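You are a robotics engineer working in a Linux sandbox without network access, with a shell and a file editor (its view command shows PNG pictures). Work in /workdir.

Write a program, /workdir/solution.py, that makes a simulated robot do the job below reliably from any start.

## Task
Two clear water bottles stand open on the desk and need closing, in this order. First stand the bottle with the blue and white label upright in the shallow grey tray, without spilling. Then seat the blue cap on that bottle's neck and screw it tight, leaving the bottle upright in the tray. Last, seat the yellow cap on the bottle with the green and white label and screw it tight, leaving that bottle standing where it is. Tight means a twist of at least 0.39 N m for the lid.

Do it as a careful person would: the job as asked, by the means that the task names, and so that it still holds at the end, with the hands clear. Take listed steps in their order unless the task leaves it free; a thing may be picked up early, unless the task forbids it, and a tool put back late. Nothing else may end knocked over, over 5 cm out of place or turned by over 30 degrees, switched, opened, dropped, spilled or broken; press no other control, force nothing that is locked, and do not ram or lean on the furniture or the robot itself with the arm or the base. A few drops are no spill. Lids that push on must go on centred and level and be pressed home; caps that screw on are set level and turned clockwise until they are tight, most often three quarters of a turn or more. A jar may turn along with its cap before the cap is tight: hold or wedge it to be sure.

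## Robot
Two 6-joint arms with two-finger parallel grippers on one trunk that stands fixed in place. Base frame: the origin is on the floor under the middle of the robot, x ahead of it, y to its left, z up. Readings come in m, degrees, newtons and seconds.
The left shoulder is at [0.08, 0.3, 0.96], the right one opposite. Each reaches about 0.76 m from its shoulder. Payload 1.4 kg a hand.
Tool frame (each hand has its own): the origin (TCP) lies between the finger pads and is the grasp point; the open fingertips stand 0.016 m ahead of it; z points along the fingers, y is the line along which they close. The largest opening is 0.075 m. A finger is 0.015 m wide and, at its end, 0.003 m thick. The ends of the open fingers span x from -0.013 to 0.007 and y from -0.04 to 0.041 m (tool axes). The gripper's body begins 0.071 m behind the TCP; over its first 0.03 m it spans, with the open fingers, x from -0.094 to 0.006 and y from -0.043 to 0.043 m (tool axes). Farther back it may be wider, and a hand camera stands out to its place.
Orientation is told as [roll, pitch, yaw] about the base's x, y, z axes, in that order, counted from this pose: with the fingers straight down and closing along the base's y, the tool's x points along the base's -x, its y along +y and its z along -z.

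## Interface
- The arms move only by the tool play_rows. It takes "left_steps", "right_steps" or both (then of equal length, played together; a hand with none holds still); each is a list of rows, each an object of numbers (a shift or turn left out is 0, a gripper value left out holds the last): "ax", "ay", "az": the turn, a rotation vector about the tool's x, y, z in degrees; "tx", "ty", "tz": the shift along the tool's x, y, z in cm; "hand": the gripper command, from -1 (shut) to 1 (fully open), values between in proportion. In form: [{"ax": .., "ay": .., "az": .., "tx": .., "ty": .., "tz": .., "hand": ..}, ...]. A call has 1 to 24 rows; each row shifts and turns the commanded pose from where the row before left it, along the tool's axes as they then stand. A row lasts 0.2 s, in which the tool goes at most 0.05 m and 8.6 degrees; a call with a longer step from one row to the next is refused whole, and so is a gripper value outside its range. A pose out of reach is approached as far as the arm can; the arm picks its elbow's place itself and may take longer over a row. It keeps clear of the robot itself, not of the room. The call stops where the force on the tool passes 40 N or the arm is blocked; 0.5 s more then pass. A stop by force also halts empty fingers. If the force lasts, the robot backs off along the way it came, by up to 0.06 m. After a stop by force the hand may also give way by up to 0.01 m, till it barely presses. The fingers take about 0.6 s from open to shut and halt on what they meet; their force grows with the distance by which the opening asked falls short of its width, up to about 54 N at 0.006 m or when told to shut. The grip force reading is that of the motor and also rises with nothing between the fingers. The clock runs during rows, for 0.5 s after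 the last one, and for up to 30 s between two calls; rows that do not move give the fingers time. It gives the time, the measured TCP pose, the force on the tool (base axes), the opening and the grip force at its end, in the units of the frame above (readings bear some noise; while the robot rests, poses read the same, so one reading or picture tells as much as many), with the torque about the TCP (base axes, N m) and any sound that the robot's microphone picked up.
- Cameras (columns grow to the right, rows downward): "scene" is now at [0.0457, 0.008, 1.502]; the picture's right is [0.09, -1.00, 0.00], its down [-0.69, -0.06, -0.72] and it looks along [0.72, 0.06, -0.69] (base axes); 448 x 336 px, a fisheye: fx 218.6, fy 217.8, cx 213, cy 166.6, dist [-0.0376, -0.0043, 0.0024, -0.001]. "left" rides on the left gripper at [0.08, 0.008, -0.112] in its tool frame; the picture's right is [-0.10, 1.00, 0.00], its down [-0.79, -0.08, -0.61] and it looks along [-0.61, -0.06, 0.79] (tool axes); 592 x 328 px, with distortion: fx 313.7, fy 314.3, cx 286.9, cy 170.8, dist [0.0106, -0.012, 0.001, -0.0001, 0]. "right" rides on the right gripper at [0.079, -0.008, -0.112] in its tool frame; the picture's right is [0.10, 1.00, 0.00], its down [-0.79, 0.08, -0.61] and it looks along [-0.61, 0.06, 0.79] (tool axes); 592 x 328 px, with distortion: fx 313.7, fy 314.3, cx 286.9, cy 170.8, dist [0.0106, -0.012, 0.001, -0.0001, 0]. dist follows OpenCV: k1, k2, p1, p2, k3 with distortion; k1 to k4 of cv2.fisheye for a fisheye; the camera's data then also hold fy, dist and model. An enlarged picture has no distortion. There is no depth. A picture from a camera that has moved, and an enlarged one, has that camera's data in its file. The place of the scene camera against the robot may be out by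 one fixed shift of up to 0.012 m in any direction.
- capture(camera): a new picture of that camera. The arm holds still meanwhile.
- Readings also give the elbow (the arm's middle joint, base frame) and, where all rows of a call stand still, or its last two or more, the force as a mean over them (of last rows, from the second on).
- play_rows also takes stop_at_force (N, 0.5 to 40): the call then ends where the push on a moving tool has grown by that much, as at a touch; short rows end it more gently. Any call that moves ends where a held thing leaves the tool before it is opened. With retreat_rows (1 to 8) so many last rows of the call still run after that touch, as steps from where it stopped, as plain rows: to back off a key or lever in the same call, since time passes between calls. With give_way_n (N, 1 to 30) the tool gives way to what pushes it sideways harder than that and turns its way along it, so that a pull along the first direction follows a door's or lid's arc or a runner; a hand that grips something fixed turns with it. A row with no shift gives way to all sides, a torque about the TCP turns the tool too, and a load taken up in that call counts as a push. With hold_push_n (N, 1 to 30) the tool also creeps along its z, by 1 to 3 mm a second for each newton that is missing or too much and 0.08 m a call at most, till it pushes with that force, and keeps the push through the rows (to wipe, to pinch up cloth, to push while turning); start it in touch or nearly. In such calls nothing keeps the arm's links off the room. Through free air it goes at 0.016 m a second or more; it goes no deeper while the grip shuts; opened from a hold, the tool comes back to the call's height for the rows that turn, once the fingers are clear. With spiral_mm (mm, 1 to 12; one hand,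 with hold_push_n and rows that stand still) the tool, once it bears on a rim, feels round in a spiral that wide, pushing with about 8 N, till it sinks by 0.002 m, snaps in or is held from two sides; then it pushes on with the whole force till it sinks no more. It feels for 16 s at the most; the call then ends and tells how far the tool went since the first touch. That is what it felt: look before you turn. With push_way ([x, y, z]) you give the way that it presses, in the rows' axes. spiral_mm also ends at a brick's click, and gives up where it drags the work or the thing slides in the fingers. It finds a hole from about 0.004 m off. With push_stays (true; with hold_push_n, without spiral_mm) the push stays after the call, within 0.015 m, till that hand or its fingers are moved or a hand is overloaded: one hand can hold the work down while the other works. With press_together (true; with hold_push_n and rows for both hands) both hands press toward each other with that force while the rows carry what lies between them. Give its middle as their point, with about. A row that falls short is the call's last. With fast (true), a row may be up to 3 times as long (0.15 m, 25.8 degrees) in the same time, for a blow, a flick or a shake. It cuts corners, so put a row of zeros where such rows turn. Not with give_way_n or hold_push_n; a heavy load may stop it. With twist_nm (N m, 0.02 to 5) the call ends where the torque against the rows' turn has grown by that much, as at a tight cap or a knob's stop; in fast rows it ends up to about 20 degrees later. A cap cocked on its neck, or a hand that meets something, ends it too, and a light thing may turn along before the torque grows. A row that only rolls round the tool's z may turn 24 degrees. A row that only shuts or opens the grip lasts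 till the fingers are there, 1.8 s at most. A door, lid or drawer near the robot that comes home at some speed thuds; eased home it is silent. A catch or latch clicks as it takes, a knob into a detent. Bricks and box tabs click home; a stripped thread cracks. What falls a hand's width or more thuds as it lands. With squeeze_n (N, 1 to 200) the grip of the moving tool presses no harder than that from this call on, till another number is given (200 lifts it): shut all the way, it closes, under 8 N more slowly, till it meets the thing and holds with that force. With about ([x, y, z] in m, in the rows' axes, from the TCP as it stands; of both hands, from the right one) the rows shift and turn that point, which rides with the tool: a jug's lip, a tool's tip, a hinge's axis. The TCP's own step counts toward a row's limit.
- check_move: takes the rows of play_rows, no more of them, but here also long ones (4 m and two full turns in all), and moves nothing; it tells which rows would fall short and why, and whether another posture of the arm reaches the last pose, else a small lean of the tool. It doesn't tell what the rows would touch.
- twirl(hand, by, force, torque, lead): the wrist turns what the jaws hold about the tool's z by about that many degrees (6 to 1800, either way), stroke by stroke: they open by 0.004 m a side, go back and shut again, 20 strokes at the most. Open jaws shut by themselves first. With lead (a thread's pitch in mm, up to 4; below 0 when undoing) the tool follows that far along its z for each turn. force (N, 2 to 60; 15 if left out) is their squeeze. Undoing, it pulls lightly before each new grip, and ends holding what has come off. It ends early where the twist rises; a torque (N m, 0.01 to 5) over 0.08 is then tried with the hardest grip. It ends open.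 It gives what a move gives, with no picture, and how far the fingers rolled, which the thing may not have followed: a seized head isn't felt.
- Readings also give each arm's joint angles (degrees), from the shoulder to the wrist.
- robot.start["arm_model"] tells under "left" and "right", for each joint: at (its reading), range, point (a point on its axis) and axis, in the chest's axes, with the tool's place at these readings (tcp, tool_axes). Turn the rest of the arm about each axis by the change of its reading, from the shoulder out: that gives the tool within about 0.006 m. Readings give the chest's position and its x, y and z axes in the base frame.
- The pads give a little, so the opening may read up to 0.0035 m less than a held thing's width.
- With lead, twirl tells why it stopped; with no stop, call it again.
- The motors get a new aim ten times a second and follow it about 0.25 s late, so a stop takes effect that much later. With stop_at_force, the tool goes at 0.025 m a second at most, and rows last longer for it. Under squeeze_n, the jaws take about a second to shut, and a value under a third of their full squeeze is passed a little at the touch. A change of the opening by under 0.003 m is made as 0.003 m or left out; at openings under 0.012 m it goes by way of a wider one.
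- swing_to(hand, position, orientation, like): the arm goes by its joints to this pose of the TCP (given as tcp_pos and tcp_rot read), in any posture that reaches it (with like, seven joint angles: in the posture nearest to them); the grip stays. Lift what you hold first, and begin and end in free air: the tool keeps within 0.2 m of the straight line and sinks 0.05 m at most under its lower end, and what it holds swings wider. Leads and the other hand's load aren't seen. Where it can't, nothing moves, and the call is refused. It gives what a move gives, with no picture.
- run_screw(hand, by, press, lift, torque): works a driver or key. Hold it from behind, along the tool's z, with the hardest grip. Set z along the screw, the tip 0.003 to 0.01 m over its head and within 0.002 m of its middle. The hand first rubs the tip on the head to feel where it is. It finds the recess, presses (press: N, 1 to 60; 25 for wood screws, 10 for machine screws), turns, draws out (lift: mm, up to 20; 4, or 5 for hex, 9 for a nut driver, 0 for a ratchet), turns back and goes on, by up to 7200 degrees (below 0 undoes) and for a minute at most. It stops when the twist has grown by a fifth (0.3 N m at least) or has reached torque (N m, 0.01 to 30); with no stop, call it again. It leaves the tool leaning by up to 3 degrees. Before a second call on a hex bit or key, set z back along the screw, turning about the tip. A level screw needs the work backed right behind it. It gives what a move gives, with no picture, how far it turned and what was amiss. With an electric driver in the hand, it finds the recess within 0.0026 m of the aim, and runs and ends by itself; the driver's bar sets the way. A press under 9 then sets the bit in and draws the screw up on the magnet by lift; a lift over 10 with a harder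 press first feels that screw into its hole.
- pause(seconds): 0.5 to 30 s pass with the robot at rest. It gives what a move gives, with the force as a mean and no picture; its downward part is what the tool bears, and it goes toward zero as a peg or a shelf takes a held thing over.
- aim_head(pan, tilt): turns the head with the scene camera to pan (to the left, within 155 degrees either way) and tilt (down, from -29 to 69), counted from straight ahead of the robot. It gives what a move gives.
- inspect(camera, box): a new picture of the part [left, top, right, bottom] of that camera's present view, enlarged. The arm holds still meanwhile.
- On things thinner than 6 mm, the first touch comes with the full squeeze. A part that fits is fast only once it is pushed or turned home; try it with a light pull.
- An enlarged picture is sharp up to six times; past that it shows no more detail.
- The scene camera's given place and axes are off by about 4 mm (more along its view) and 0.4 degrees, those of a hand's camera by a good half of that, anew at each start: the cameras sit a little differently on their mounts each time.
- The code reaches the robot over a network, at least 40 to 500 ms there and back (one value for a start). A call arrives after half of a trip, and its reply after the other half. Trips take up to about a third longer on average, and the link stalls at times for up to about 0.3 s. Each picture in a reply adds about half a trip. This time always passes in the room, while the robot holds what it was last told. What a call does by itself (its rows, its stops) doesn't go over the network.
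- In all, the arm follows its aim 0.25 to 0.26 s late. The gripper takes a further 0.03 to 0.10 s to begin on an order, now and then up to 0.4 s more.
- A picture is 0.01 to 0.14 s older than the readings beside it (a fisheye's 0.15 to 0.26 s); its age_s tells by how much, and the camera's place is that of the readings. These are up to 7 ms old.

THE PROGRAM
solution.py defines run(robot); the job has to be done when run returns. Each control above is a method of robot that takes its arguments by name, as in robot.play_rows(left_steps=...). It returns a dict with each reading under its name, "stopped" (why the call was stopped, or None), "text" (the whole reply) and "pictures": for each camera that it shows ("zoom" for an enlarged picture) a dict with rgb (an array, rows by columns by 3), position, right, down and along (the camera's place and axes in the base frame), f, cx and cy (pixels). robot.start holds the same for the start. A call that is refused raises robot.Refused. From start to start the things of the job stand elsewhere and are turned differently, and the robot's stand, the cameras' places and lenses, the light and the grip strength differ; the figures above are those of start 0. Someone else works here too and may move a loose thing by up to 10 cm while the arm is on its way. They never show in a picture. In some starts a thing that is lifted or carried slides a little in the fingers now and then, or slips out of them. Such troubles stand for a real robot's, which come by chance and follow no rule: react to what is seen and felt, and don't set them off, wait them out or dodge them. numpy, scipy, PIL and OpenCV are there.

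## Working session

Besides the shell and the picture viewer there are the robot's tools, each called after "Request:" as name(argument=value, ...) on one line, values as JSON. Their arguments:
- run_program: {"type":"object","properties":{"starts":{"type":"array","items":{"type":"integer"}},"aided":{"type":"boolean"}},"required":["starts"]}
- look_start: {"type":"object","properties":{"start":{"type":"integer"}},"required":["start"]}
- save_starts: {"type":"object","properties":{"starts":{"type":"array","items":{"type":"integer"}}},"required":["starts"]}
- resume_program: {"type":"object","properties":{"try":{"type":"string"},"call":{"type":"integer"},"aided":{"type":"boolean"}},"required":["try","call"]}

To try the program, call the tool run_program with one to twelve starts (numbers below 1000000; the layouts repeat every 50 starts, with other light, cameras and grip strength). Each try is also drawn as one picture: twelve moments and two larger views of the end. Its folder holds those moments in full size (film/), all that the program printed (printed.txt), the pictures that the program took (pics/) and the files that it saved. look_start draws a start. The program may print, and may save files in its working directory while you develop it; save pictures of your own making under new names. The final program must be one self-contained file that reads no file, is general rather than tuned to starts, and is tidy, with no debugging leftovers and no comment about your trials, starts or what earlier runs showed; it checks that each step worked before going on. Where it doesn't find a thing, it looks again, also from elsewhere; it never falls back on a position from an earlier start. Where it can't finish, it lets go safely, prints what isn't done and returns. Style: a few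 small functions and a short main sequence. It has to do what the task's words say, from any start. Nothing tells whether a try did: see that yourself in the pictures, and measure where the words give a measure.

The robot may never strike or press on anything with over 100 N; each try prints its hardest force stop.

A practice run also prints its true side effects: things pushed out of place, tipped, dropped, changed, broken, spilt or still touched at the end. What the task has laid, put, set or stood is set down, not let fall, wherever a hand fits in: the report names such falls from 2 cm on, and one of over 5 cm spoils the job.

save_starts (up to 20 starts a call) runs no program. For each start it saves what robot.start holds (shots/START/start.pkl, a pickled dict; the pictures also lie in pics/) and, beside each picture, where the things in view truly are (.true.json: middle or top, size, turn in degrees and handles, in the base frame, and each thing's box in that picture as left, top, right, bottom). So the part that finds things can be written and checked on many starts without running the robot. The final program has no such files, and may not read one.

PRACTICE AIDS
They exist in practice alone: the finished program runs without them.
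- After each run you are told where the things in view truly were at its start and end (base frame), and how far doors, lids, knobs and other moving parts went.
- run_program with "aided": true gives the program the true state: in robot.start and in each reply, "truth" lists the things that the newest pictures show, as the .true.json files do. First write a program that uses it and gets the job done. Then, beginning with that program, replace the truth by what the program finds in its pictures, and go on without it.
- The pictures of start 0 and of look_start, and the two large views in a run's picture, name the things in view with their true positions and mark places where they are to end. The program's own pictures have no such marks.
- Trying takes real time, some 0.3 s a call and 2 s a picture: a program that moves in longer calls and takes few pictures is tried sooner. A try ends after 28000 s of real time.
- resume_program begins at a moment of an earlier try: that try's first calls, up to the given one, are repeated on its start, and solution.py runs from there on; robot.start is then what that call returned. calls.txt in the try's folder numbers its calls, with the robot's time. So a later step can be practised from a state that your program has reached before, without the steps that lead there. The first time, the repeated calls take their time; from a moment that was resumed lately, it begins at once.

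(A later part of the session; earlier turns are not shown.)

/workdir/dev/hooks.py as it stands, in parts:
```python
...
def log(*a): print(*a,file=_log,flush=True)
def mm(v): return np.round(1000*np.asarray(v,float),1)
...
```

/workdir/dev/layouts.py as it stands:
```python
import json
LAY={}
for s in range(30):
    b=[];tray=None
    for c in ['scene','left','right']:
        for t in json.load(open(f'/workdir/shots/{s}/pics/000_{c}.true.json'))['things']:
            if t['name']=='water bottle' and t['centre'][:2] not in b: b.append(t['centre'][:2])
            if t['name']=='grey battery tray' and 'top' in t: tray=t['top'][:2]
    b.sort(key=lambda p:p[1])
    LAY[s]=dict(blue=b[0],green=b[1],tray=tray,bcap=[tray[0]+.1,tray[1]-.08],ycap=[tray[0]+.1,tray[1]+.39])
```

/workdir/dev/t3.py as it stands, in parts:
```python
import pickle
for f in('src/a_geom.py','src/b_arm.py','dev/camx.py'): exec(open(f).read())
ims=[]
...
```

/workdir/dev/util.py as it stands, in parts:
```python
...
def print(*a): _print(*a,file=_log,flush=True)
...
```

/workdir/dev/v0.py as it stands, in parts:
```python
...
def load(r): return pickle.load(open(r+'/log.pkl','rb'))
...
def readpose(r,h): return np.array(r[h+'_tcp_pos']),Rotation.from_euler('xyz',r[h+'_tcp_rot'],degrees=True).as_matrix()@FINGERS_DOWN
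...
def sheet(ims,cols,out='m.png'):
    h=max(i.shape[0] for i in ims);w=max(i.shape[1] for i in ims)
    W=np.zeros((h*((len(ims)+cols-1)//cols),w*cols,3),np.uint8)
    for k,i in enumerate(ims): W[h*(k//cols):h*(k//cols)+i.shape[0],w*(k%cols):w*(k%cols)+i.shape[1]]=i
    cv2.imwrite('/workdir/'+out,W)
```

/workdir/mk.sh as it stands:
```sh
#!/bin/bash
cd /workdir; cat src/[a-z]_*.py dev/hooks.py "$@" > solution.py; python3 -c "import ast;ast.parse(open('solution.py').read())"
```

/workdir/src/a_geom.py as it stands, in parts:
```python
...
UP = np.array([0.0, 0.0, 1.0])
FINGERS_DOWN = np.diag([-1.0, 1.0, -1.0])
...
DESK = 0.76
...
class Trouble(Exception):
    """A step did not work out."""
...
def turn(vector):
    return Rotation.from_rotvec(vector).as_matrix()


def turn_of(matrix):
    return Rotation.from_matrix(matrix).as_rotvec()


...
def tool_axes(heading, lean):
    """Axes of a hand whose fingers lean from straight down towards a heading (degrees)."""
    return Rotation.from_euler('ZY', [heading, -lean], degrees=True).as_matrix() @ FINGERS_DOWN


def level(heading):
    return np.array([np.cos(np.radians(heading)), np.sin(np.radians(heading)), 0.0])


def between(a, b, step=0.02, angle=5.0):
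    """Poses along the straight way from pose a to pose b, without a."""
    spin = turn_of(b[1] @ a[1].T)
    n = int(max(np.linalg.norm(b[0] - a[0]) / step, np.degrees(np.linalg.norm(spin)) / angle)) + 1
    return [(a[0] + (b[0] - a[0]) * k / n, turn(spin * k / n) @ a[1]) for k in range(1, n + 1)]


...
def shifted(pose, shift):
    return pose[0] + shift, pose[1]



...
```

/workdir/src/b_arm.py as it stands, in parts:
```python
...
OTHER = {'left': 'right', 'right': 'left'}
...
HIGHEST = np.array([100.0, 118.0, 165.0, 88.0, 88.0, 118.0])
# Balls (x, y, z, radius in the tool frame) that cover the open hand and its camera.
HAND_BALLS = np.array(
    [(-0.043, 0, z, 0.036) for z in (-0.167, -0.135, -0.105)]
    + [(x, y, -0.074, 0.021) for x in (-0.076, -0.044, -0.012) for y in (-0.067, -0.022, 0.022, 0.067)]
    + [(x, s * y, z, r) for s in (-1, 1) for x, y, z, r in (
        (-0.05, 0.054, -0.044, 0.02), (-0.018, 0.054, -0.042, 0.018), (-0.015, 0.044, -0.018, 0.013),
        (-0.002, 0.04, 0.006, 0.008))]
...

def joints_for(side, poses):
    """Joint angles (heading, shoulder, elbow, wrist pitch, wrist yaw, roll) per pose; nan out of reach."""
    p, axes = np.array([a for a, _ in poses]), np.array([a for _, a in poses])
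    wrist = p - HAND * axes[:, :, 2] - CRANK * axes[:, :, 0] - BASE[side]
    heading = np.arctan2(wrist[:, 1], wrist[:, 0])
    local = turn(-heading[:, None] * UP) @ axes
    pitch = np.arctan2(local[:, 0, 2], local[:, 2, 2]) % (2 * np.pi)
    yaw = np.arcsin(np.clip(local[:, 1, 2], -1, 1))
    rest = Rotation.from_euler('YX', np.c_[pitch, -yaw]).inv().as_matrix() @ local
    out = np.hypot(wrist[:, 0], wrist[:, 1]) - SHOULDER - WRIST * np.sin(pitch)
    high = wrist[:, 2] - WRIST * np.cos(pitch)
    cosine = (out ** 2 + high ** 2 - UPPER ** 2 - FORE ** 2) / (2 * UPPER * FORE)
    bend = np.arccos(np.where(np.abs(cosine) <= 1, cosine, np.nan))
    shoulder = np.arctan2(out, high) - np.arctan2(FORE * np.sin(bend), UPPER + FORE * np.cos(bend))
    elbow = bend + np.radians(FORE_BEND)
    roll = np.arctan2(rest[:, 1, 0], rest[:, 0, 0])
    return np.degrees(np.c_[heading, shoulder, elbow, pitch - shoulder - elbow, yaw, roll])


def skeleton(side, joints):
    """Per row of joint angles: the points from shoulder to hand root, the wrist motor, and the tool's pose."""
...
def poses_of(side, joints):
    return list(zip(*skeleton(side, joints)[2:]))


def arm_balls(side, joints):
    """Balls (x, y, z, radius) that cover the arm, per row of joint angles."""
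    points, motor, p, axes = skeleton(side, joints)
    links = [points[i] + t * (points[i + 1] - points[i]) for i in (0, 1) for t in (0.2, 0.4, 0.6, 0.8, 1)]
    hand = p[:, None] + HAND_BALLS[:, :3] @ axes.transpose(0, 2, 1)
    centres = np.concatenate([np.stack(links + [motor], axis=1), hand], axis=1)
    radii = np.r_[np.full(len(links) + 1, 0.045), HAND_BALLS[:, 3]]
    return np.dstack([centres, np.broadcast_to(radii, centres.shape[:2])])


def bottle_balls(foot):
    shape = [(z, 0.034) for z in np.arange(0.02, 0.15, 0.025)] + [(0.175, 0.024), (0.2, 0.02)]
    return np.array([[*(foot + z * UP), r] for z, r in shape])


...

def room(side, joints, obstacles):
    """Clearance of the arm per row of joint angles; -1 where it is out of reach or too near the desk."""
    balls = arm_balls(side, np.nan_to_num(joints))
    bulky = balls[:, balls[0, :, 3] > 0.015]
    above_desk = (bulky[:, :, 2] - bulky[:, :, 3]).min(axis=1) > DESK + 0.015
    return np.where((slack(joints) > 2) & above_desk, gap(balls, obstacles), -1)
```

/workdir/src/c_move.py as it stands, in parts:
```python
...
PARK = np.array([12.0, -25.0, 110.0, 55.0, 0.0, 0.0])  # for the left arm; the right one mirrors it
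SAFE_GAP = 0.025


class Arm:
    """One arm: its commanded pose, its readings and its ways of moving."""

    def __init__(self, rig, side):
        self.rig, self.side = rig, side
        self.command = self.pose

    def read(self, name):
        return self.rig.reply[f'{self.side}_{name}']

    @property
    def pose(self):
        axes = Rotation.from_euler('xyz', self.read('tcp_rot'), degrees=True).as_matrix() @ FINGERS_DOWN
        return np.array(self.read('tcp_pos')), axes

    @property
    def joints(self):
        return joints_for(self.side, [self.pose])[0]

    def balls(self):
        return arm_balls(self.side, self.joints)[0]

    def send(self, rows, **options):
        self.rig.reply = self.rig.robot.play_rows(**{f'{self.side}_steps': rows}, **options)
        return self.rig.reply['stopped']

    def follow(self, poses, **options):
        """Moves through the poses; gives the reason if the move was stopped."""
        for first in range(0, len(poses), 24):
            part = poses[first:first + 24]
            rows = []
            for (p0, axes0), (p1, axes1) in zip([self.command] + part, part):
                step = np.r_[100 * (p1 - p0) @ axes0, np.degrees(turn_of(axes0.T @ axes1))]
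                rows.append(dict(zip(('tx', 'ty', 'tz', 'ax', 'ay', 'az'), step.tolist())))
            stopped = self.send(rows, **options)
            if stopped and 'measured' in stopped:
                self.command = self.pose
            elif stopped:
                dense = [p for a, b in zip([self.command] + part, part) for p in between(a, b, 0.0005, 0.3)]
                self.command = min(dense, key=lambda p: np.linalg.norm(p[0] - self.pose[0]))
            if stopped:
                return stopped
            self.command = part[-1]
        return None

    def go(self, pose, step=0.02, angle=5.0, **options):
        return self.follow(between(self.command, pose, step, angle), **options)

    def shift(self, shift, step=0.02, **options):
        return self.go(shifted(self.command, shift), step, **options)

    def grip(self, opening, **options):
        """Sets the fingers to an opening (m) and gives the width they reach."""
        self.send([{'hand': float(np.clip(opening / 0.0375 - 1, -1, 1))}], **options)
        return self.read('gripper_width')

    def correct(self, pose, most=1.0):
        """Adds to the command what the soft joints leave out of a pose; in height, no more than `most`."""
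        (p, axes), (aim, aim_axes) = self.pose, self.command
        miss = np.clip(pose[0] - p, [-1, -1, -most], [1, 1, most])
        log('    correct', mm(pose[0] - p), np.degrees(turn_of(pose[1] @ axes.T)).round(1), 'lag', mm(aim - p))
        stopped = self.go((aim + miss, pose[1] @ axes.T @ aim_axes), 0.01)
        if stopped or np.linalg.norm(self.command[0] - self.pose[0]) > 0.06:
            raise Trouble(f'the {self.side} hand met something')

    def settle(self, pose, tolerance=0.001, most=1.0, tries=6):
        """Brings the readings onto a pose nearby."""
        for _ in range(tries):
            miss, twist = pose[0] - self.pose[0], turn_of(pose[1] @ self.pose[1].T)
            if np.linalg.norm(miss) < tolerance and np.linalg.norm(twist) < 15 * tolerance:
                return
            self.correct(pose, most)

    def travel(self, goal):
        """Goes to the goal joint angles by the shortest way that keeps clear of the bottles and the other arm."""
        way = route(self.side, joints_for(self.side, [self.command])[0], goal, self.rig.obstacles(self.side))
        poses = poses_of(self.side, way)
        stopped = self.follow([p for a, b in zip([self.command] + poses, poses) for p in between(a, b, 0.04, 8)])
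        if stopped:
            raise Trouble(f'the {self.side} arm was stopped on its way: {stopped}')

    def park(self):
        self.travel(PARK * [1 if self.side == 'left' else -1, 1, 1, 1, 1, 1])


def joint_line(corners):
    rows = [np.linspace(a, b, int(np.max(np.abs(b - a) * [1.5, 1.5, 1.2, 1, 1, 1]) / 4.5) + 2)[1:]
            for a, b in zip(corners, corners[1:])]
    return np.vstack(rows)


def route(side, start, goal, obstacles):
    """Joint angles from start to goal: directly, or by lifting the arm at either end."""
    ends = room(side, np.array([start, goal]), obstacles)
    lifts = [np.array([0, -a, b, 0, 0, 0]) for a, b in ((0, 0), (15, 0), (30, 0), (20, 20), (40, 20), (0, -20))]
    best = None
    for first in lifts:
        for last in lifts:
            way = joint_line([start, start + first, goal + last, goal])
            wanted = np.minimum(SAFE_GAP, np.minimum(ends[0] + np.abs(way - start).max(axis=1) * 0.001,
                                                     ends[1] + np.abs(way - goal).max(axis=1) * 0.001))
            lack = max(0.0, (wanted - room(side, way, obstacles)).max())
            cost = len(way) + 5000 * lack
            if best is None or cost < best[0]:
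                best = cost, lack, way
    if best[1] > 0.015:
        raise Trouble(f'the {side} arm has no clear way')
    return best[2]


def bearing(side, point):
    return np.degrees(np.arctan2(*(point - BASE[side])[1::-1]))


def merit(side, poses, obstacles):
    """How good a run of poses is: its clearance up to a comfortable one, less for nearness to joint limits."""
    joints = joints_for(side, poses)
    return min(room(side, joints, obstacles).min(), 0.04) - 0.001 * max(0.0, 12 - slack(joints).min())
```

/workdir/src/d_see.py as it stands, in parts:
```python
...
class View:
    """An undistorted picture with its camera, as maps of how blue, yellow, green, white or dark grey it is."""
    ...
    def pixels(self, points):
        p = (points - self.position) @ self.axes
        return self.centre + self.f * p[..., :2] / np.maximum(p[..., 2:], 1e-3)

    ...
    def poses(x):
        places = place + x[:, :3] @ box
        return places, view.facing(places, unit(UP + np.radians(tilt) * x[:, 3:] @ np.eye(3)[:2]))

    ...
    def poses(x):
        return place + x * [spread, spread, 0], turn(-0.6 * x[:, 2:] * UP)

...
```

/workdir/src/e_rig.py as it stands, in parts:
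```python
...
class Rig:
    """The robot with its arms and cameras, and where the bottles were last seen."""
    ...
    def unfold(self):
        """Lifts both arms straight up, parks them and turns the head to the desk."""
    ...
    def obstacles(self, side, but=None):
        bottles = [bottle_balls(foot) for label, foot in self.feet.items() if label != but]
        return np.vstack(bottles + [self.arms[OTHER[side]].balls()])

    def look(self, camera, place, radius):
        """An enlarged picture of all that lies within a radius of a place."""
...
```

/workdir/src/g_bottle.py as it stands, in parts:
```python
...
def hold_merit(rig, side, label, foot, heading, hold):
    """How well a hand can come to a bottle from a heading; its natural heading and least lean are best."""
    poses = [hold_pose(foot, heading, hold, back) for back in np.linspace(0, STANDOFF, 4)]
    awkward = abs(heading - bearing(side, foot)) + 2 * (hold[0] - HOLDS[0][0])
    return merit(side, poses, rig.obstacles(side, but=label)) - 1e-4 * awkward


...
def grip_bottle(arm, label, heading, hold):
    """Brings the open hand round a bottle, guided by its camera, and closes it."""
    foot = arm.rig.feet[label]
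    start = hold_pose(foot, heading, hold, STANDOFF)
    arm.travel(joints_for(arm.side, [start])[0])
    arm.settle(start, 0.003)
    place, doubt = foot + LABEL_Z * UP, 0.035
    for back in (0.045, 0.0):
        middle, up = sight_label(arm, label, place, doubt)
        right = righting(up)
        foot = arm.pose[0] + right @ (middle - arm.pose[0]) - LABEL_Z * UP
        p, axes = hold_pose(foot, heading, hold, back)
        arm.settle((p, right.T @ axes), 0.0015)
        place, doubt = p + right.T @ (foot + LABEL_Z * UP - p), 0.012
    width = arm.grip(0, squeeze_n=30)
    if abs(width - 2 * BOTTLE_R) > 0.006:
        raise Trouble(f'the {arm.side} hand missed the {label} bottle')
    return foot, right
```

```bash
cd /workdir; cat > dev/p1.py <<'EOF'
exec(open('/workdir/dev/v0.py').read()); exec(open('/workdir/dev/layouts.py').read())
def cap_pose(c,h,l,rise=0): return c+(0.011+rise)*UP-0.011*np.sin(np.radians(l))*level(h), tool_axes(h,l)
def parked(side): return arm_balls(side,PARK*[1 if side=='left' else -1,1,1,1,1,1])[0]
for s,L in LAY.items():
    out=[]
    for side,cap in (('right','bcap'),('left','ycap')):
        obs=np.vstack([bottle_balls(np.r_[L['green'],DESK]),bottle_balls(np.r_[L['tray'],DESK]),parked(OTHER[side])])
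        c=np.r_[L[cap],DESK+.0062]
        row=[]
        for l in (0,10,20,35,42):
            m,h=max((merit(side,[cap_pose(c,h,l,r) for r in (0,.04,.08,.12,.16,.2)],obs)-1e-5*abs(h-bearing(side,c)),h) for h in bearing(side,c)+np.arange(-130,131,5))
            m2,h2=max((merit(side,[cap_pose(c,h,l,r) for r in (0,.03,.06)],obs)-1e-5*abs(h-bearing(side,c)),h) for h in bearing(side,c)+np.arange(-130,131,5))
            row.append(f'{l}:{max(m,-.099)*1000:3.0f}/{max(m2,-.099)*1000:3.0f}@{h2-bearing(side,c):4.0f}')
        out.append(' '.join(row))
    print(f'{s:2d}',' | '.join(out))
EOF
python3 dev/p1.py
```

```text
 0 0:-99/-99@   0 10:-99/-99@   0 20:-99/-99@   0 35: 14/ 14@ -15 42:  6/ 13@  65 | 0:-99/-99@   0 10:-99/-99@   0 20:-99/-99@   0 35: -2/ -2@  15 42:-10/-10@  15
 1 0:-99/ 39@ -95 10:-99/ 35@   0 20: 26/ 27@ -85 35: 15/ 28@  95 42: 17/ 38@  90 | 0:-99/ 40@  45 10:-99/ 40@   0 20: 40/ 40@   0 35: 40/ 40@   0 42: 40/ 40@   0
 2 0:-99/ 31@ -95 10:-99/ 36@   5 20:-99/ 27@   0 35: 14/ 14@ -10 42:  8/ 22@  80 | 0:-99/ 33@ 115 10:-99/-99@   0 20:-99/ 40@  35 35: 40/ 40@ -45 42: 40/ 40@ -30
 3 0:-99/ 32@-100 10:-99/-99@   0 20:-99/ 26@  -5 35: 15/ 15@  80 42: 10/ 28@  80 | 0:-99/ 20@-100 10:-99/-99@   0 20:-99/ 37@  20 35: 20/ 22@  70 42: 18/ 22@  80
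 4 0:-99/ 26@-110 10:-99/-99@   0 20:-99/ 26@ -10 35: 15/ 16@  75 42: 12/ 28@  80 | 0:-99/-11@ -95 10:-99/ 10@  10 20:-99/  2@   5 35:-17/-17@   0 42:-25/-21@  80
 5 0:-99/ 39@ -95 10:-99/ 35@   0 20: 26/ 27@ -85 35: 15/ 28@  95 42: 17/ 38@  90 | 0:-99/ 40@  45 10:-99/ 40@   0 20: 40/ 40@   0 35: 40/ 40@   0 42: 40/ 40@   0
 6 0: 28/ 40@  10 10: 35/ 36@   5 20: 27/ 27@   0 35: 15/ 24@  95 42: 17/ 33@  90 | 0:  3/ 26@   5 10: 18/ 22@  10 20: 13/ 13@  15 35: -2/ 23@-100 42: 11/ 31@ -95
 7 0:-99/ 39@-105 10:-99/ 34@  -5 20: 25/ 27@ -90 35: 15/ 32@  90 42: 21/ 39@  85 | 0:-99/ 11@  20 10:-99/  9@  10 20:  1/  1@   5 35:-18/-18@   5 42:-25/-13@  90
 8 0:-99/ 39@-105 10:-99/ 34@  -5 20: 25/ 27@ -90 35: 15/ 32@  90 42: 21/ 39@  85 | 0:-99/ 23@ -45 10:-99/ 16@  45 20: 12/ 11@ -30 35: -9/ -9@ -30 42:-15/-15@ -25
 9 0: 29/ 40@   5 10: 33/ 34@   0 20: 25/ 27@ -85 35: 15/ 31@ 100 42: 23/ 39@  90 | 0: 31/ 40@   0 10: 38/ 40@   5 20: 40/ 40@  20 35: 40/ 40@ -45 42: 40/ 40@ -30
10 0:-99/ 39@-105 10:-99/ 34@  -5 20: 25/ 27@ -90 35: 15/ 32@  90 42: 21/ 39@  85 | 0:-99/ 40@  35 10:-99/ 40@   0 20: 40/ 40@   0 35: 40/ 40@   0 42: 40/ 40@   0
11 0:-99/ 39@-105 10:-99/ 34@  -5 20: 25/ 27@ -90 35: 15/ 32@  90 42: 21/ 39@  85 | 0:-99/ 40@  35 10:-99/ 40@   0 20: 40/ 40@   0 35: 40/ 40@   0 42: 40/ 40@   0
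12 0:-99/ 39@ -95 10:-99/ 35@   0 20: 26/ 27@ -85 35: 15/ 28@  95 42: 17/ 38@  90 | 0:-99/ 39@  80 10:-99/ 36@ -15 20: 27/ 28@  70 35: 15/ 16@ -95 42:  9/ 25@ -90
13 0: 28/ 40@  10 10: 35/ 36@   5 20: 27/ 27@   0 35: 15/ 24@  95 42: 17/ 33@  90 | 0:-13/ 40@ -45 10: 28/ 35@  50 20: 26/ 26@  45 35:  5/  6@ -85 42:  1/  5@ -90
14 0:-99/ 39@-105 10:-99/ 34@  -5 20: 25/ 27@ -90 35: 15/ 32@  90 42: 21/ 39@  85 | 0:-99/ 40@  35 10:-99/ 40@   0 20: 40/ 40@   0 35: 40/ 40@   0 42: 40/ 40@   0
15 0:-99/ 26@-110 10:-99/-99@   0 20:-99/ 26@ -10 35: 15/ 16@  75 42: 12/ 28@  80 | 0:-99/ 39@ 110 10:-99/ 40@   0 20:-99/ 36@   5 35: 26/ 31@ -80 42: 26/ 39@ -80
16 0: 29/ 40@   5 10: 33/ 34@   0 20: 25/ 27@ -85 35: 15/ 31@ 100 42: 23/ 39@  90 | 0:-45/ 10@ -55 10:  2/  6@ -45 20: -2/ -2@ -40 35:-20/-20@ -40 42:-27/-27@ -40
17 0:-99/ 39@ -95 10:-99/ 35@   0 20: 26/ 27@ -85 35: 15/ 28@  95 42: 17/ 38@  90 | 0:-99/ 11@  40 10:-99/  6@  45 20: -6/ -1@  55 35:  7/ 16@ -90 42: 21/ 28@ -90
18 0:-99/ 39@ -95 10:-99/ 35@   0 20: 26/ 27@ -85 35: 15/ 28@  95 42: 17/ 38@  90 | 0:-99/ 39@  85 10:-99/ 40@   0 20: 40/ 40@   0 35: 32/ 39@ -85 42: 37/ 39@ -75
19 0:-99/ 39@ -95 10:-99/ 35@   0 20: 26/ 27@ -85 35: 15/ 28@  95 42: 17/ 38@  90 | 0:-99/ 11@  40 10:-99/  8@  50 20: -7/ -0@  55 35:  9/ 19@ -90 42: 23/ 31@ -90
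20 0:-99/ 31@ -95 10:-99/ 36@   5 20:-99/ 27@   0 35: 14/ 14@ -10 42:  8/ 22@  80 | 0:-99/ 34@ 115 10:-99/-99@   0 20:-99/ 40@   0 35: 40/ 40@   0 42: 40/ 40@   0
21 0:-99/ 32@-100 10:-99/-99@   0 20:-99/ 26@  -5 35: 15/ 15@  80 42: 10/ 28@  80 | 0:-99/ 37@ 110 10:-99/-99@   0 20:-99/ 40@  -5 35: 33/ 33@ -80 42: 33/ 39@ -80
22 0:-99/ 32@-100 10:-99/-99@   0 20:-99/ 26@  -5 35: 15/ 15@  80 42: 10/ 28@  80 | 0:-99/ 37@ 110 10:-99/-99@   0 20:-99/ 40@   0 35: 37/ 39@ -75 42: 39/ 39@ -60
23 0: 26/ 40@   0 10: 30/ 33@ -10 20: 28/ 28@ -15 35: 15/ 39@  95 42: 28/ 39@  85 | 0: 25/ 40@  20 10: 37/ 40@  35 20: 33/ 39@-100 35: 39/ 39@ -65 42: 40/ 40@ -50
24 0:-99/ 39@ -95 10:-99/ 35@   0 20: 26/ 27@ -85 35: 15/ 28@  95 42: 17/ 38@  90 | 0:-99/ 39@  75 10:-99/ 40@ -20 20: 32/ 32@ -15 35: 16/ 16@  60 42: 13/ 23@ -90
25 0:-99/ 39@ -95 10:-99/ 35@   0 20: 26/ 27@ -85 35: 15/ 28@  95 42: 17/ 38@  90 | 0:-99/ 40@  45 10:-99/ 40@  30 20: 40/ 40@  40 35: 40/ 40@ -45 42: 40/ 40@ -35
26 0:-99/ 39@-105 10:-99/ 34@  -5 20: 25/ 27@ -90 35: 15/ 32@  90 42: 21/ 39@  85 | 0:-99/ 39@  55 10:-99/ 40@ -25 20: 40/ 40@ -25 35: 23/ 25@ -75 42: 24/ 29@ -90
27 0:-99/ 39@ -95 10:-99/ 35@   0 20: 26/ 27@ -85 35: 15/ 28@  95 42: 17/ 38@  90 | 0:-99/ 40@  45 10:-99/ 40@  15 20: 40/ 40@  30 35: 40/ 40@ -45 42: 40/ 40@ -30
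28 0:-99/ 26@-110 10:-99/-99@   0 20:-99/ 26@ -10 35: 15/ 16@  75 42: 12/ 28@  80 | 0:-99/ 39@ 110 10:-99/ 40@   0 20:-99/ 40@   0 35: 40/ 40@   0 42: 40/ 40@   0
29 0: 29/ 40@   5 10: 33/ 34@   0 20: 25/ 27@ -85 35: 15/ 31@ 100 42: 23/ 39@  90 | 0: -8/ 33@  40 10: 20/ 25@  50 20: 21/ 21@  55 35: 39/ 39@ -65 42: 39/ 39@ -55
```

```bash
cd /workdir; ls runs/009_start18/film runs/006_start18/pics | head -60; cat dev/v3.py dev/v4.py | head -50
```

```text
runs/006_start18/pics:
000_left.json
000_left.png
000_right.json
000_right.png
000_scene.json
000_scene.png
006_scene.json
006_scene.png
009_left.json
009_left.png
012_left.json
012_left.png
013_zoom.json
013_zoom.png
014_zoom.json
014_zoom.png
016_left.json
016_left.png
017_zoom.json
017_zoom.png
018_zoom.json
018_zoom.png
022_left.json
022_left.png
023_zoom.json
023_zoom.png
025_left.json
025_left.png
026_zoom.json
026_zoom.png
029_left.json
029_left.png
030_zoom.json
030_zoom.png
031_zoom.json
031_zoom.png

runs/009_start18/film:
00_37s.png
01_43s.png
02_49s.png
03_54s.png
04_60s.png
05_66s.png
06_77s.png
07_82s.png
08_88s.png
09_93s.png
10_99s.png
11_99s.png
exec(open('/workdir/dev/v2.py').read())
# z profiles from scene zooms
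for r in sorted(glob.glob('runs/010*')):
    L=load(r)
    for k,(t,lab,ring) in enumerate([('zblue','blue','blue'),('zgreen','green','yellow')]):
        e=[e for e in L if e['tag']==t][0]; v=View(e['pic']); p=truefoot(L[0],k)
        best=[]
        for name,R,zs in ((lab,.032,np.arange(.04,.09,.0005)),('white',.032,np.arange(.1,.14,.0005)),(ring,.015,np.arange(.17,.22,.0005))):
            bb=None
            for dy in np.arange(-.015,.015,.001):
                P=p+[0,dy,0]; F=frame(v,P,UP)
                pr=np.array([np.nanmean(v.sample(name,P+arc(R,z)@F)) for z in zs])
                d=pr[3:]-pr[:-3]; 
                if name=='white': d=-d
                i=d.argmax()
                if bb is None or d[i]>bb[0]: bb=(d[i],dy*1000,1000*(zs[i]+.00075))
            best+=list(bb)
        print(r[-7:],t,np.round(best,2),'dz',round(best[5]-best[2],1),round(best[8]-best[2],1))
exec(open('/workdir/dev/v2.py').read())
D=np.array([.061,.1085,.195,.1985,.0155]); items=[]
for r in sorted(glob.glob('runs/010*')):
    L=load(r)
    for k,(t,lab,ring) in enumerate([('zpreblue','blue','blue'),('zpregreen','green','yellow')]):
        e=[e for e in L if e['tag']==t][0]; v=View(e['pic']); p=truefoot(L[0],k)
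        g=np.stack(np.meshgrid(*[np.arange(-.03,.0301,.003)]*3),-1).reshape(-1,3)
        sc=score(v,bottle(lab,ring,D,.003)[:3],p+g); p0=p+g[sc.argmax()]
        q,u,s=fit(v,lambda s:bottle(lab,ring,D,s)[:3],p0,UP,(.003,.0015,.0008))
        # tilt scan with the ring
        best=None
        for a in np.radians(np.arange(-4,4.1,.5)):
          for b in np.radians(np.arange(-4,4.1,.5)):
            uu=unit(u+[a,b,0]); qq=q+.085*(u-uu); s=score(v,bottle(lab,ring,D,.0015),qq,uu)
            if best is None or s>best[0]: best=s,qq,uu
        q1,u1,s=fit(v,lambda s:bottle(lab,ring,D,s),best[1],best[2],(.0015,.0008))
        items.append([v,lab,ring,q1,u1,p,r[-7:]+t,u])
ims=[]
for v,lab,ring,q,u,p,n,u0 in items:
    print(n,np.round(1000*(q+.1*u-p-.1*UP),1),np.degrees(u[:2]).round(1),np.degrees(u0[:2]).round(1),[round(float(score(v,[m],q,u)),2) for m in bottle(lab,ring,D,.001)])
    c=v.pixels(q+.195*u).astype(int); im=draw(v,bottle(lab,ring,D,.001),q,u,3); im=cv2.copyMakeBorder(im,100,100,100,100,0); ims.append(im[3*c[1]:3*c[1]+200,3*c[0]:3*c[0]+200])
cv2.imwrite('m.png',np.vstack([np.hstack(ims[:6]),np.hstack(ims[6:])]))
```

View /workdir/runs/009_start18/film/05_66s.png

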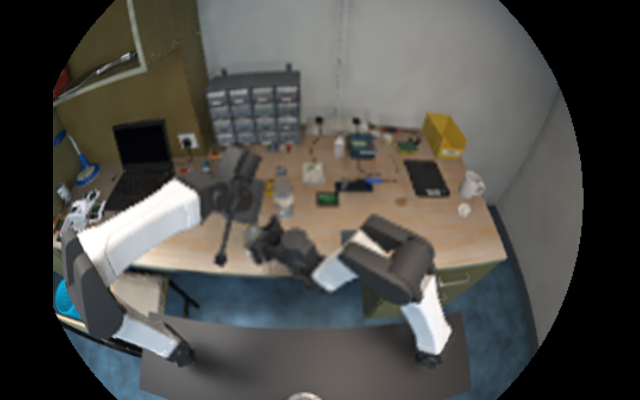

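```bash
cd /workdir; python3 - <<'EOF'
s=open('src/c_move.py').read()
a=s.index('class Arm:'); b=s.index('def joint_line')
new='''class Arm:
    """One arm. Its joints are soft, so the command runs ahead of the aim by what friction and load take away."""

    def __init__(self, rig, side):
        self.rig, self.side = rig, side
        self.aim = self.command = self.pose
        self.weight = 0.0
        self.sense, self.trim = np.zeros(6), np.zeros(6)  # per joint: way it last moved, offset learnt

    def read(self, name):
        return self.rig.reply[f'{self.side}_{name}']

    @property
    def pose(self):
        axes = Rotation.from_euler('xyz', self.read('tcp_rot'), degrees=True).as_matrix() @ FINGERS_DOWN
        return np.array(self.read('tcp_pos')), axes

    @property
    def joints(self):
        return joints_for(self.side, [self.pose])[0]

    def send(self, rows, **options):
        self.rig.reply = self.rig.robot.play_rows(**{f'{self.side}_steps': rows}, **options)
        return self.rig.reply['stopped']

    def lead(self, joints, change):
        """Joint angles to command so that the arm arrives at `joints` after this change."""
        self.sense = np.clip(self.sense + change / 0.2, -1, 1)
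        heights = skeleton(self.side, joints + np.vstack([np.zeros(6), np.eye(6)]))[2][:, 2]
        sag = self.weight * (heights[1:] - heights[0]) / STIFFNESS
        return joints + self.trim + sag + self.sense * FRICTION * (1 + self.weight / 12)

    def follow(self, poses, **options):
        """Moves through the poses; gives the reason if the move was stopped."""
        joints = joints_for(self.side, [self.aim] + poses)
        if np.isnan(joints).any():
            raise Trouble(f'the {self.side} arm cannot reach that far')
        way = poses_of(self.side, [self.lead(now, now - before) for before, now in zip(joints, joints[1:])])
        way = [pose for a, b in zip([self.command] + way, way) for pose in between(a, b, 0.04, 8)]
        for first in range(0, len(way), 24):
            part = way[first:first + 24]
            stopped = self.send([row(a, b) for a, b in zip([self.command] + part, part)], **options)
            if stopped:
                self.aim = self.command = self.pose
                return stopped
            self.command = part[-1]
        self.aim = poses[-1]
        return None

    def go(self, pose, step=0.015):
        stopped = self.follow(between(self.aim, pose, step))
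        if stopped:
            raise Trouble(f'the {self.side} hand was stopped: {stopped}')

    def shift(self, shift, step=0.015):
        self.go(shifted(self.aim, shift), step)

    def reach(self, pose, tolerance=0.001, tries=4):
        """Goes to a pose and trims the joints until the readings are on it."""
        self.go(pose)
        for _ in range(tries):
            miss = joints_for(self.side, [pose])[0] - self.joints
            log('    reach', mm(pose[0] - self.pose[0]), miss.round(1), 'trim', self.trim.round(1))
            if np.linalg.norm(pose[0] - self.pose[0]) < tolerance and np.abs(miss).max() < 600 * tolerance:
                return
            self.sense = np.clip(self.sense + miss / 0.4, -1, 1)
            self.trim = np.clip(self.trim + 0.7 * miss, -2, 2)
            self.go(pose)

    def grip(self, opening, **options):
        """Sets the fingers to an opening (m) and gives the width they reach."""
        self.send([{'hand': float(np.clip(opening / 0.0375 - 1, -1, 1))}], **options)
        return self.read('gripper_width')

    def travel(self, goal):
        """Goes to the goal joint angles by the shortest way that keeps clear of the bottles and the other arm."""
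        self.trim = np.zeros(6)
        way = route(self.side, joints_for(self.side, [self.aim])[0], goal, self.rig.obstacles(self.side))
        stopped = self.follow(poses_of(self.side, way))
        if stopped:
            raise Trouble(f'the {self.side} arm was stopped on its way: {stopped}')

    def park(self):
        self.travel(PARK * [1 if self.side == 'left' else -1, 1, 1, 1, 1, 1])


def row(start, end):
    step = np.r_[100 * (end[0] - start[0]) @ start[1], np.degrees(turn_of(start[1].T @ end[1]))]
    return dict(zip(('tx', 'ty', 'tz', 'ax', 'ay', 'az'), step.tolist()))


'''
s=s[:a]+new+s[b:]
s=s.replace("SAFE_GAP = 0.025\n","SAFE_GAP = 0.025\nSTIFFNESS = np.array([80, 80, 100, 10, 10, 10]) / np.degrees(1) ** 2  # N m per degree squared\nFRICTION = np.array([0.15, 0.6, 0.4, 0.4, 0.3, 0.25])  # degrees by which each joint trails\n")
open('src/c_move.py','w').write(s)
s=open('src/e_rig.py').read()
s=s.replace("        return np.vstack(bottles + [self.arms[OTHER[side]].balls()])","        other = self.arms[OTHER[side]]\n        return np.vstack(bottles + [arm_balls(other.side, other.joints)[0]])")
open('src/e_rig.py','w').write(s)
s=open('src/g_bottle.py').read()
s=s.replace("arm.settle(","arm.reach(")
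open('src/g_bottle.py','w').write(s)
EOF
cat > dev/s5.py <<'EOF'
@wrap
def run(robot):
    g=Rig(robot); g.unfold(); a=g.arms['left']
    for k,P in enumerate([(np.array([.42,.08,1.08]),tool_axes(-30,100)),(np.array([.42,.08,1.12]),tool_axes(-80,90)@turn([0,0,-1.2]))]):
        a.travel(joints_for('left',[P])[0]); a.reach(P)
        for w in (.075,.045,.03):
            a.grip(w); TAG[0]=f'h{k}'; g.look('scene',P[0]-.07*P[1][:,2],.14)
EOF
./mk.sh dev/s5.py; python3 -c "
exec(open('dev/v0.py').read())
for P in [(np.array([.42,.08,1.08]),tool_axes(-30,100)),(np.array([.42,.08,1.12]),tool_axes(-80,90)@turn([0,0,-1.2]))]: print(joints_for('left',[P]))"
```

```text
[[-32.4124 -11.7541 148.6531 -56.9077   2.3757   0.4192]]
[[ -7.4703   9.2394 114.2072 -33.4466 -72.5297 -68.7549]]
```

Request:
run_program(starts=[18], aided=true)

```text
start 18: the program ran to its end; ended at 37 s after 28 calls; force stops 0; side effects: none; picture: runs/016_start18/film.png
truly, at the start (base frame, m): water bottle middle [0.593, 0.069, 0.866], turned 55.0 degrees; grey battery tray top [0.43, -0.16, 0.763], turned 0.0 degrees; water bottle middle [0.409, 0.14, 0.866], turned 0.0 degrees; grey battery tray middle [0.43, -0.16, 0.766], turned 0.0 degrees; lid middle [0.53, -0.24, 0.766], turned -90.0 degrees; lid middle [0.53, 0.23, 0.766], turned -90.0 degrees; soldering iron middle [0.711, -0.205, 0.799], turned -90.0 degrees; green practice board middle [0.645, -0.085, 0.774], turned -90.0 degrees; transistor bag middle [0.657, 0.5, 0.765]; steel board holder middle [0.645, -0.085, 0.767], turned -90.0 degrees; soldering iron rest middle [0.71, -0.19, 0.783], turned -90.0 degrees; test button middle [0.676, 0.088, 0.78], slid to -0.0 (shut 0.0, open 0.002); experiment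 board middle [0.75, 0.31, 0.78], turned -87.0 degrees; yellow battery tester middle [0.695, 0.105, 0.774], turned -94.0 degrees; top desk drawer middle [0.535, -0.569, 0.618], slid to 0.0 (shut 0.0, open 0.36); kitchen scale tare button middle [0.674, -0.575, 0.779], slid to -0.0 (shut 0.0, open 0.002)
truly, at the end (base frame, m): water bottle middle [0.593, 0.069, 0.866], turned 55.0 degrees; grey battery tray top [0.43, -0.16, 0.763], turned 0.0 degrees; water bottle middle [0.409, 0.14, 0.866], turned 0.0 degrees; grey battery tray middle [0.43, -0.16, 0.766], turned 0.0 degrees; lid middle [0.53, 0.23, 0.766], turned -90.0 degrees; green practice board middle [0.645, -0.085, 0.774], turned -90.0 degrees; steel board holder middle [0.645, -0.085, 0.767], turned -90.0 degrees; yellow battery tester middle [0.695, 0.105, 0.774], turned -94.0 degrees
truly, parts that move: test button slides from 0 (shut) to 2 (open) mm: -0 at the start, -0 to -0 on the way, -0 at the end; top desk drawer slides from 0 (shut) to 360 (open) mm: 0 at the start, 0 to 0 on the way, 0 at the end; kitchen scale tare button slides from 0 (shut) to 2 (open) mm: -0 at the start, -0 to -0 on the way, -0 at the end
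```

```bash
cd /workdir; cat runs/016_start18/log.txt; cat > dev/v13.py <<'EOF'
exec(open('/workdir/dev/v0.py').read())
L=load('runs/016_start18'); ims=[]
for e in L:
    if e['tag'][0]!='h': continue
    im=e['pic']['rgb'][:,:,::-1].copy(); im=np.clip(255*(im/255.)**.6,0,255).astype(np.uint8); v=View(e['pic']); p,ax=readpose(e['read'],'left')
    if len(ims)%3==0:
      for x,y,z,r in HAND_BALLS:
        q=p+ax@[x,y,z]; cv2.circle(im,tuple(v.pixels(q).astype(int).tolist()),int(v.f*r/np.linalg.norm(q-v.position)),(0,255,0),1)
    ims.append(cv2.resize(im,(480,480)))
sheet(ims,3)
EOF
python3 dev/v13.py
```

```text
    reach [-1.1 -1.2  3.9] [-0.  -0.4 -0.2  0.1 -0.5 -0. ] trim [0. 0. 0. 0. 0. 0.]
    reach [0.8 1.5 2.4] [ 0.2 -0.3 -0.2  0.3  0.1 -0. ] trim [-0.  -0.3 -0.1  0.1 -0.3 -0. ]
    reach [ 1.5 -0.3 -2.1] [-0.1  0.4 -0.2  0.2  0.4  0. ] trim [ 0.1 -0.5 -0.3  0.3 -0.3 -0. ]
    reach [-0.1  0.4 -0.2] [ 0.2  0.   0.2 -0.3 -0.4 -0.2] trim [ 0.1 -0.2 -0.4  0.4  0.  -0. ]
    reach [0.5 1.2 1.8] [ 0.2 -0.1 -0.2 -0.  -0.1 -0. ] trim [0. 0. 0. 0. 0. 0.]
    reach [-0.4  0.5  0.2] [ 0.1 -0.2  0.1  0.1  0.   0.2] trim [ 0.1 -0.1 -0.2 -0.  -0.1 -0. ]
end clock 37.2 calls 28
```

View /workdir/m.png

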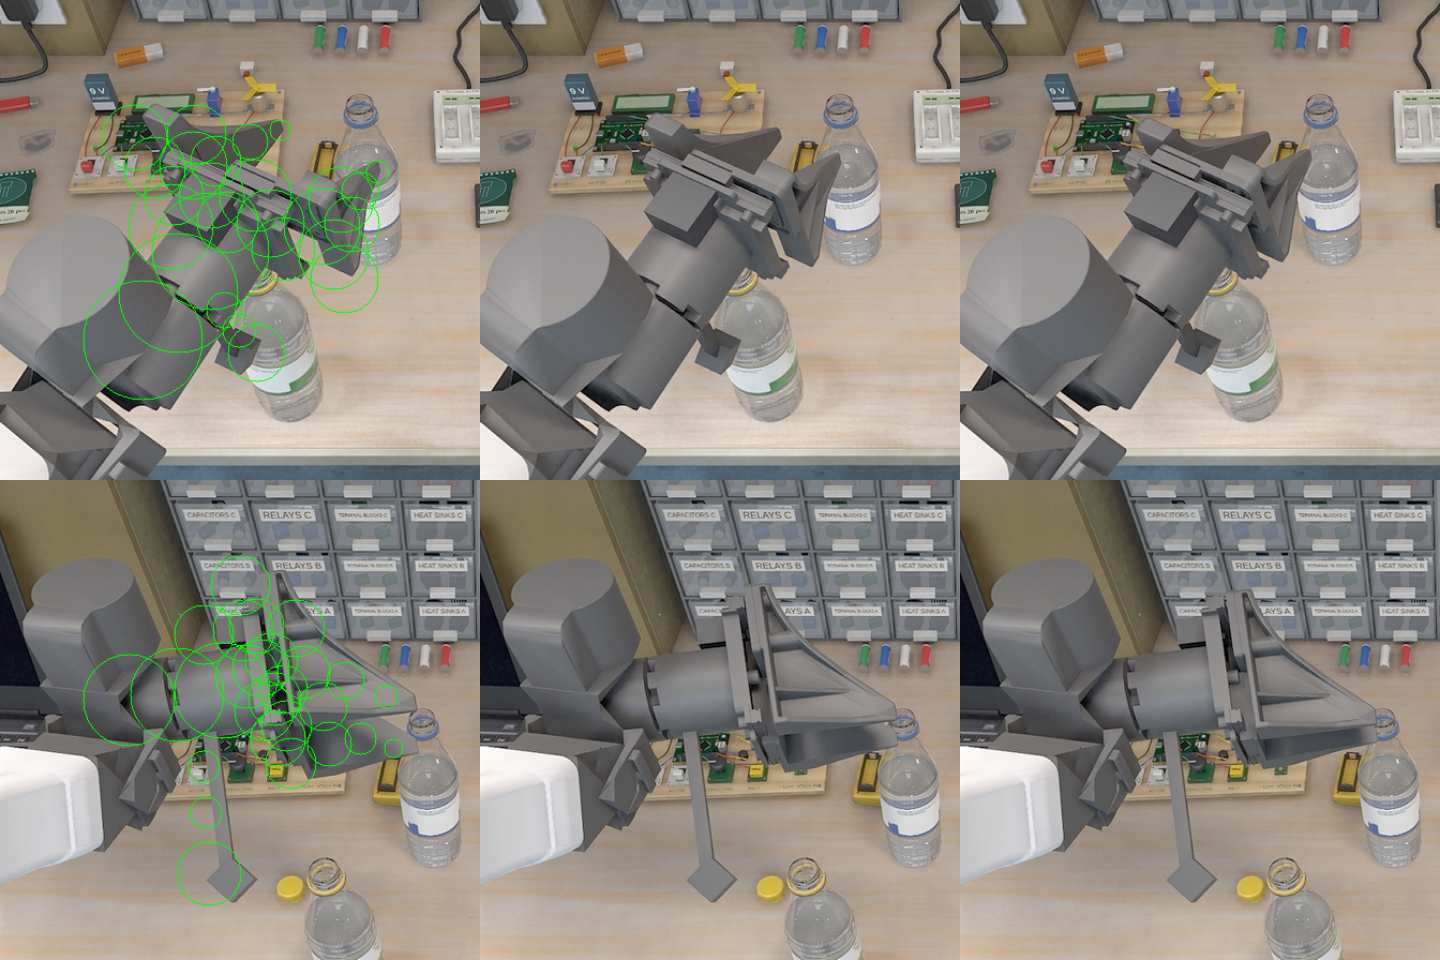

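```bash
cd /workdir; python3 - <<'EOF'
s=open('src/b_arm.py').read()
a=s.index('# Balls (x, y, z'); b=s.index('def joints_for')
s=s[:a]+'''# Balls (x, y, z, radius in the tool frame) that cover the hand with its camera, and one shut finger.
HAND_BALLS = np.array([(-0.043, 0, z, 0.036) for z in (-0.167, -0.135, -0.105)]
                      + [(x, y, -0.084, 0.021) for x in (-0.076, -0.044, -0.012) for y in (-0.025, 0.025)]
                      + [(-0.088, 0, -0.115, 0.024), (0.012, 0, -0.12, 0.012), (0.045, 0, -0.12, 0.012),
                         (0.087, 0, -0.12, 0.02)])
FINGER_BALLS = np.array([(x, 0.025, -0.068, 0.017) for x in (-0.068, -0.04, -0.01)]
                        + [(-0.045, 0.012, -0.044, 0.016), (-0.014, 0.014, -0.042, 0.016),
                           (-0.015, 0.006, -0.018, 0.013), (-0.002, 0.002, 0.006, 0.008)])
WIDE, NARROW = 0.075, 0.046  # openings for a bottle and for a cap


'''+s[b:]
s=s.replace('''def arm_balls(side, joints):''','''def arm_balls(side, joints, opening):''')
s=s.replace('''    hand = p[:, None] + HAND_BALLS[:, :3] @ axes.transpose(0, 2, 1)
''','''    finger = FINGER_BALLS + [0, opening / 2, 0, 0]
    shape = np.vstack([HAND_BALLS, finger, finger * [1, -1, 1, 1]])
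    hand = p[:, None] + shape[:, :3] @ axes.transpose(0, 2, 1)
''').replace("0.045), HAND_BALLS[:, 3]]","0.045), shape[:, 3]]")
s=s.replace("def room(side, joints, obstacles):","def room(side, joints, opening, obstacles):").replace("balls = arm_balls(side, np.nan_to_num(joints))","balls = arm_balls(side, np.nan_to_num(joints), opening)")
open('src/b_arm.py','w').write(s)
s=open('src/c_move.py').read()
s=s.replace("def route(side, start, goal, obstacles):","def route(side, start, goal, opening, obstacles):").replace("room(side, np.array([start, goal]), obstacles)","room(side, np.array([start, goal]), opening, obstacles)").replace("room(side, way, obstacles)","room(side, way, opening, obstacles)")
s=s.replace("def merit(side, poses, obstacles):","def merit(side, poses, opening, obstacles):").replace("room(side, joints, obstacles).min(), 0.04","room(side, joints, opening, obstacles).min(), 0.04")
s=s.replace("""        way = route(self.side, joints_for(self.side, [self.aim])[0], goal, self.rig.obstacles(self.side))
""","""        start = joints_for(self.side, [self.aim])[0]
        way = route(self.side, start, goal, self.read('gripper_width'), self.rig.obstacles(self.side))
""")
open('src/c_move.py','w').write(s)
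s=open('src/e_rig.py').read()
s=s.replace("arm_balls(other.side, other.joints)[0]","arm_balls(other.side, other.joints, other.read('gripper_width'))[0]")
open('src/e_rig.py','w').write(s)
s=open('src/g_bottle.py').read()
s=s.replace("merit(side, poses, rig.obstacles","merit(side, poses, WIDE, rig.obstacles")
open('src/g_bottle.py','w').write(s)
EOF
cat > dev/p1.py <<'EOF'
exec(open('/workdir/dev/v0.py').read()); exec(open('/workdir/dev/layouts.py').read())
def cap_pose(c,h,l,rise=0): return c+(0.011+rise)*UP-0.011*np.sin(np.radians(l))*level(h), tool_axes(h,l)
def parked(side): return arm_balls(side,PARK*[1 if side=='left' else -1,1,1,1,1,1],WIDE)[0]
for s,L in LAY.items():
    out=[]
    for side,cap in (('right','bcap'),('left','ycap')):
        obs=np.vstack([bottle_balls(np.r_[L['green'],DESK]),bottle_balls(np.r_[L['tray'],DESK]),parked(OTHER[side])])
        c=np.r_[L[cap],DESK+.0062]
        row=[]
        for l in (0,10,20,28,35,42):
            m2,h2=max((merit(side,[cap_pose(c,h,l,r) for r in (0,.03,.06)],NARROW,obs)-1e-4*abs(h-bearing(side,c)),h) for h in bearing(side,c)+np.arange(-130,131,5))
            row.append(f'{l}:{max(m2+1e-4*abs(h2-bearing(side,c)),-.099)*1000:3.0f}@{h2-bearing(side,c):4.0f}')
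        out.append(' '.join(row))
    if s in (0,1,2,3,4,6,7,8,12,13,16,17,19,24): print(f'{s:2d}',' | '.join(out))
EOF
python3 dev/p1.py
```

```text
 0 0:-99@   0 10:-99@   0 20:-99@   0 28: 27@  -5 35: 30@  45 42: 34@  65 | 0:-99@   0 10:-99@   0 20:-99@   0 28: 11@  20 35:  7@  55 42:  9@  60
 1 0: 35@   5 10: 40@   0 20: 35@  -5 28: 29@ -10 35: 40@  90 42: 40@  75 | 0: 40@  40 10: 40@   0 20: 40@   0 28: 40@   0 35: 40@   0 42: 40@   0
 2 0: 39@-105 10: 40@  10 20: 34@   5 28: 27@   0 35: 30@  50 42: 40@  80 | 0: 35@ 115 10:-99@   0 20: 40@   0 28: 40@   0 35: 40@   0 42: 40@   0
 3 0: 39@-110 10:-99@   0 20: 33@   0 28: 27@ -10 35: 34@  80 42: 40@  75 | 0: 38@-110 10:-99@   0 20: 40@  30 28: 37@  30 35: 40@  60 42: 40@  55
 4 0: 35@-115 10:-99@   0 20: 35@ -10 28: 28@ -15 35: 34@  75 42: 40@  70 | 0:  0@ -95 10: 11@  10 20:  3@   5 28: -8@   0 35: -9@  60 42: -3@  80
 6 0: 40@  10 10: 40@  10 20: 33@   0 28: 27@   0 35: 39@  95 42: 40@  80 | 0: 34@   0 10: 25@   5 20: 20@  15 28: 21@-100 35: 31@ -95 42: 40@ -90
 7 0: 40@-100 10: 40@   0 20: 35@ -10 28: 29@ -15 35: 40@  85 42: 40@  70 | 0: 16@  20 10:  9@  10 20:  0@   5 28:-11@   0 35:-12@  60 42:  1@  90
 8 0: 40@-100 10: 40@   0 20: 35@ -10 28: 29@ -15 35: 40@  85 42: 40@  70 | 0: 28@  55 10: 22@ -40 20: 12@ -30 28:  5@  40 35:  4@ -85 42:  3@ -80
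12 0: 35@   5 10: 40@   0 20: 35@  -5 28: 29@ -10 35: 40@  90 42: 40@  75 | 0: 40@  80 10: 40@ -15 20: 38@ -10 28: 29@  -5 35: 32@ -55 42: 40@ -85
13 0: 40@  10 10: 40@  10 20: 33@   0 28: 27@   0 35: 39@  95 42: 40@  80 | 0: 40@ -45 10: 40@ -45 20: 33@ -35 28: 26@  45 35: 29@ -85 42: 28@ -80
16 0: 40@   0 10: 40@   0 20: 35@  -5 28: 29@ -10 35: 40@  90 42: 40@  75 | 0: 13@  45 10:  8@  35 20: -3@  25 28:-14@  20 35:-16@  85 42:-17@  75
17 0: 35@   5 10: 40@   0 20: 35@  -5 28: 29@ -10 35: 40@  90 42: 40@  75 | 0: 13@  35 10:  9@  45 20: -1@  55 28:  9@ -90 35: 24@ -90 42: 37@ -90
19 0: 35@   5 10: 40@   0 20: 35@  -5 28: 29@ -10 35: 40@  90 42: 40@  75 | 0: 16@  40 10:  9@  50 20: -1@  55 28: 10@ -85 35: 27@ -90 42: 39@ -85
24 0: 35@   5 10: 40@   0 20: 35@  -5 28: 29@ -10 35: 40@  90 42: 40@  75 | 0: 40@  70 10: 40@ -20 20: 40@ -20 28: 36@ -60 35: 37@ -65 42: 40@ -80
```

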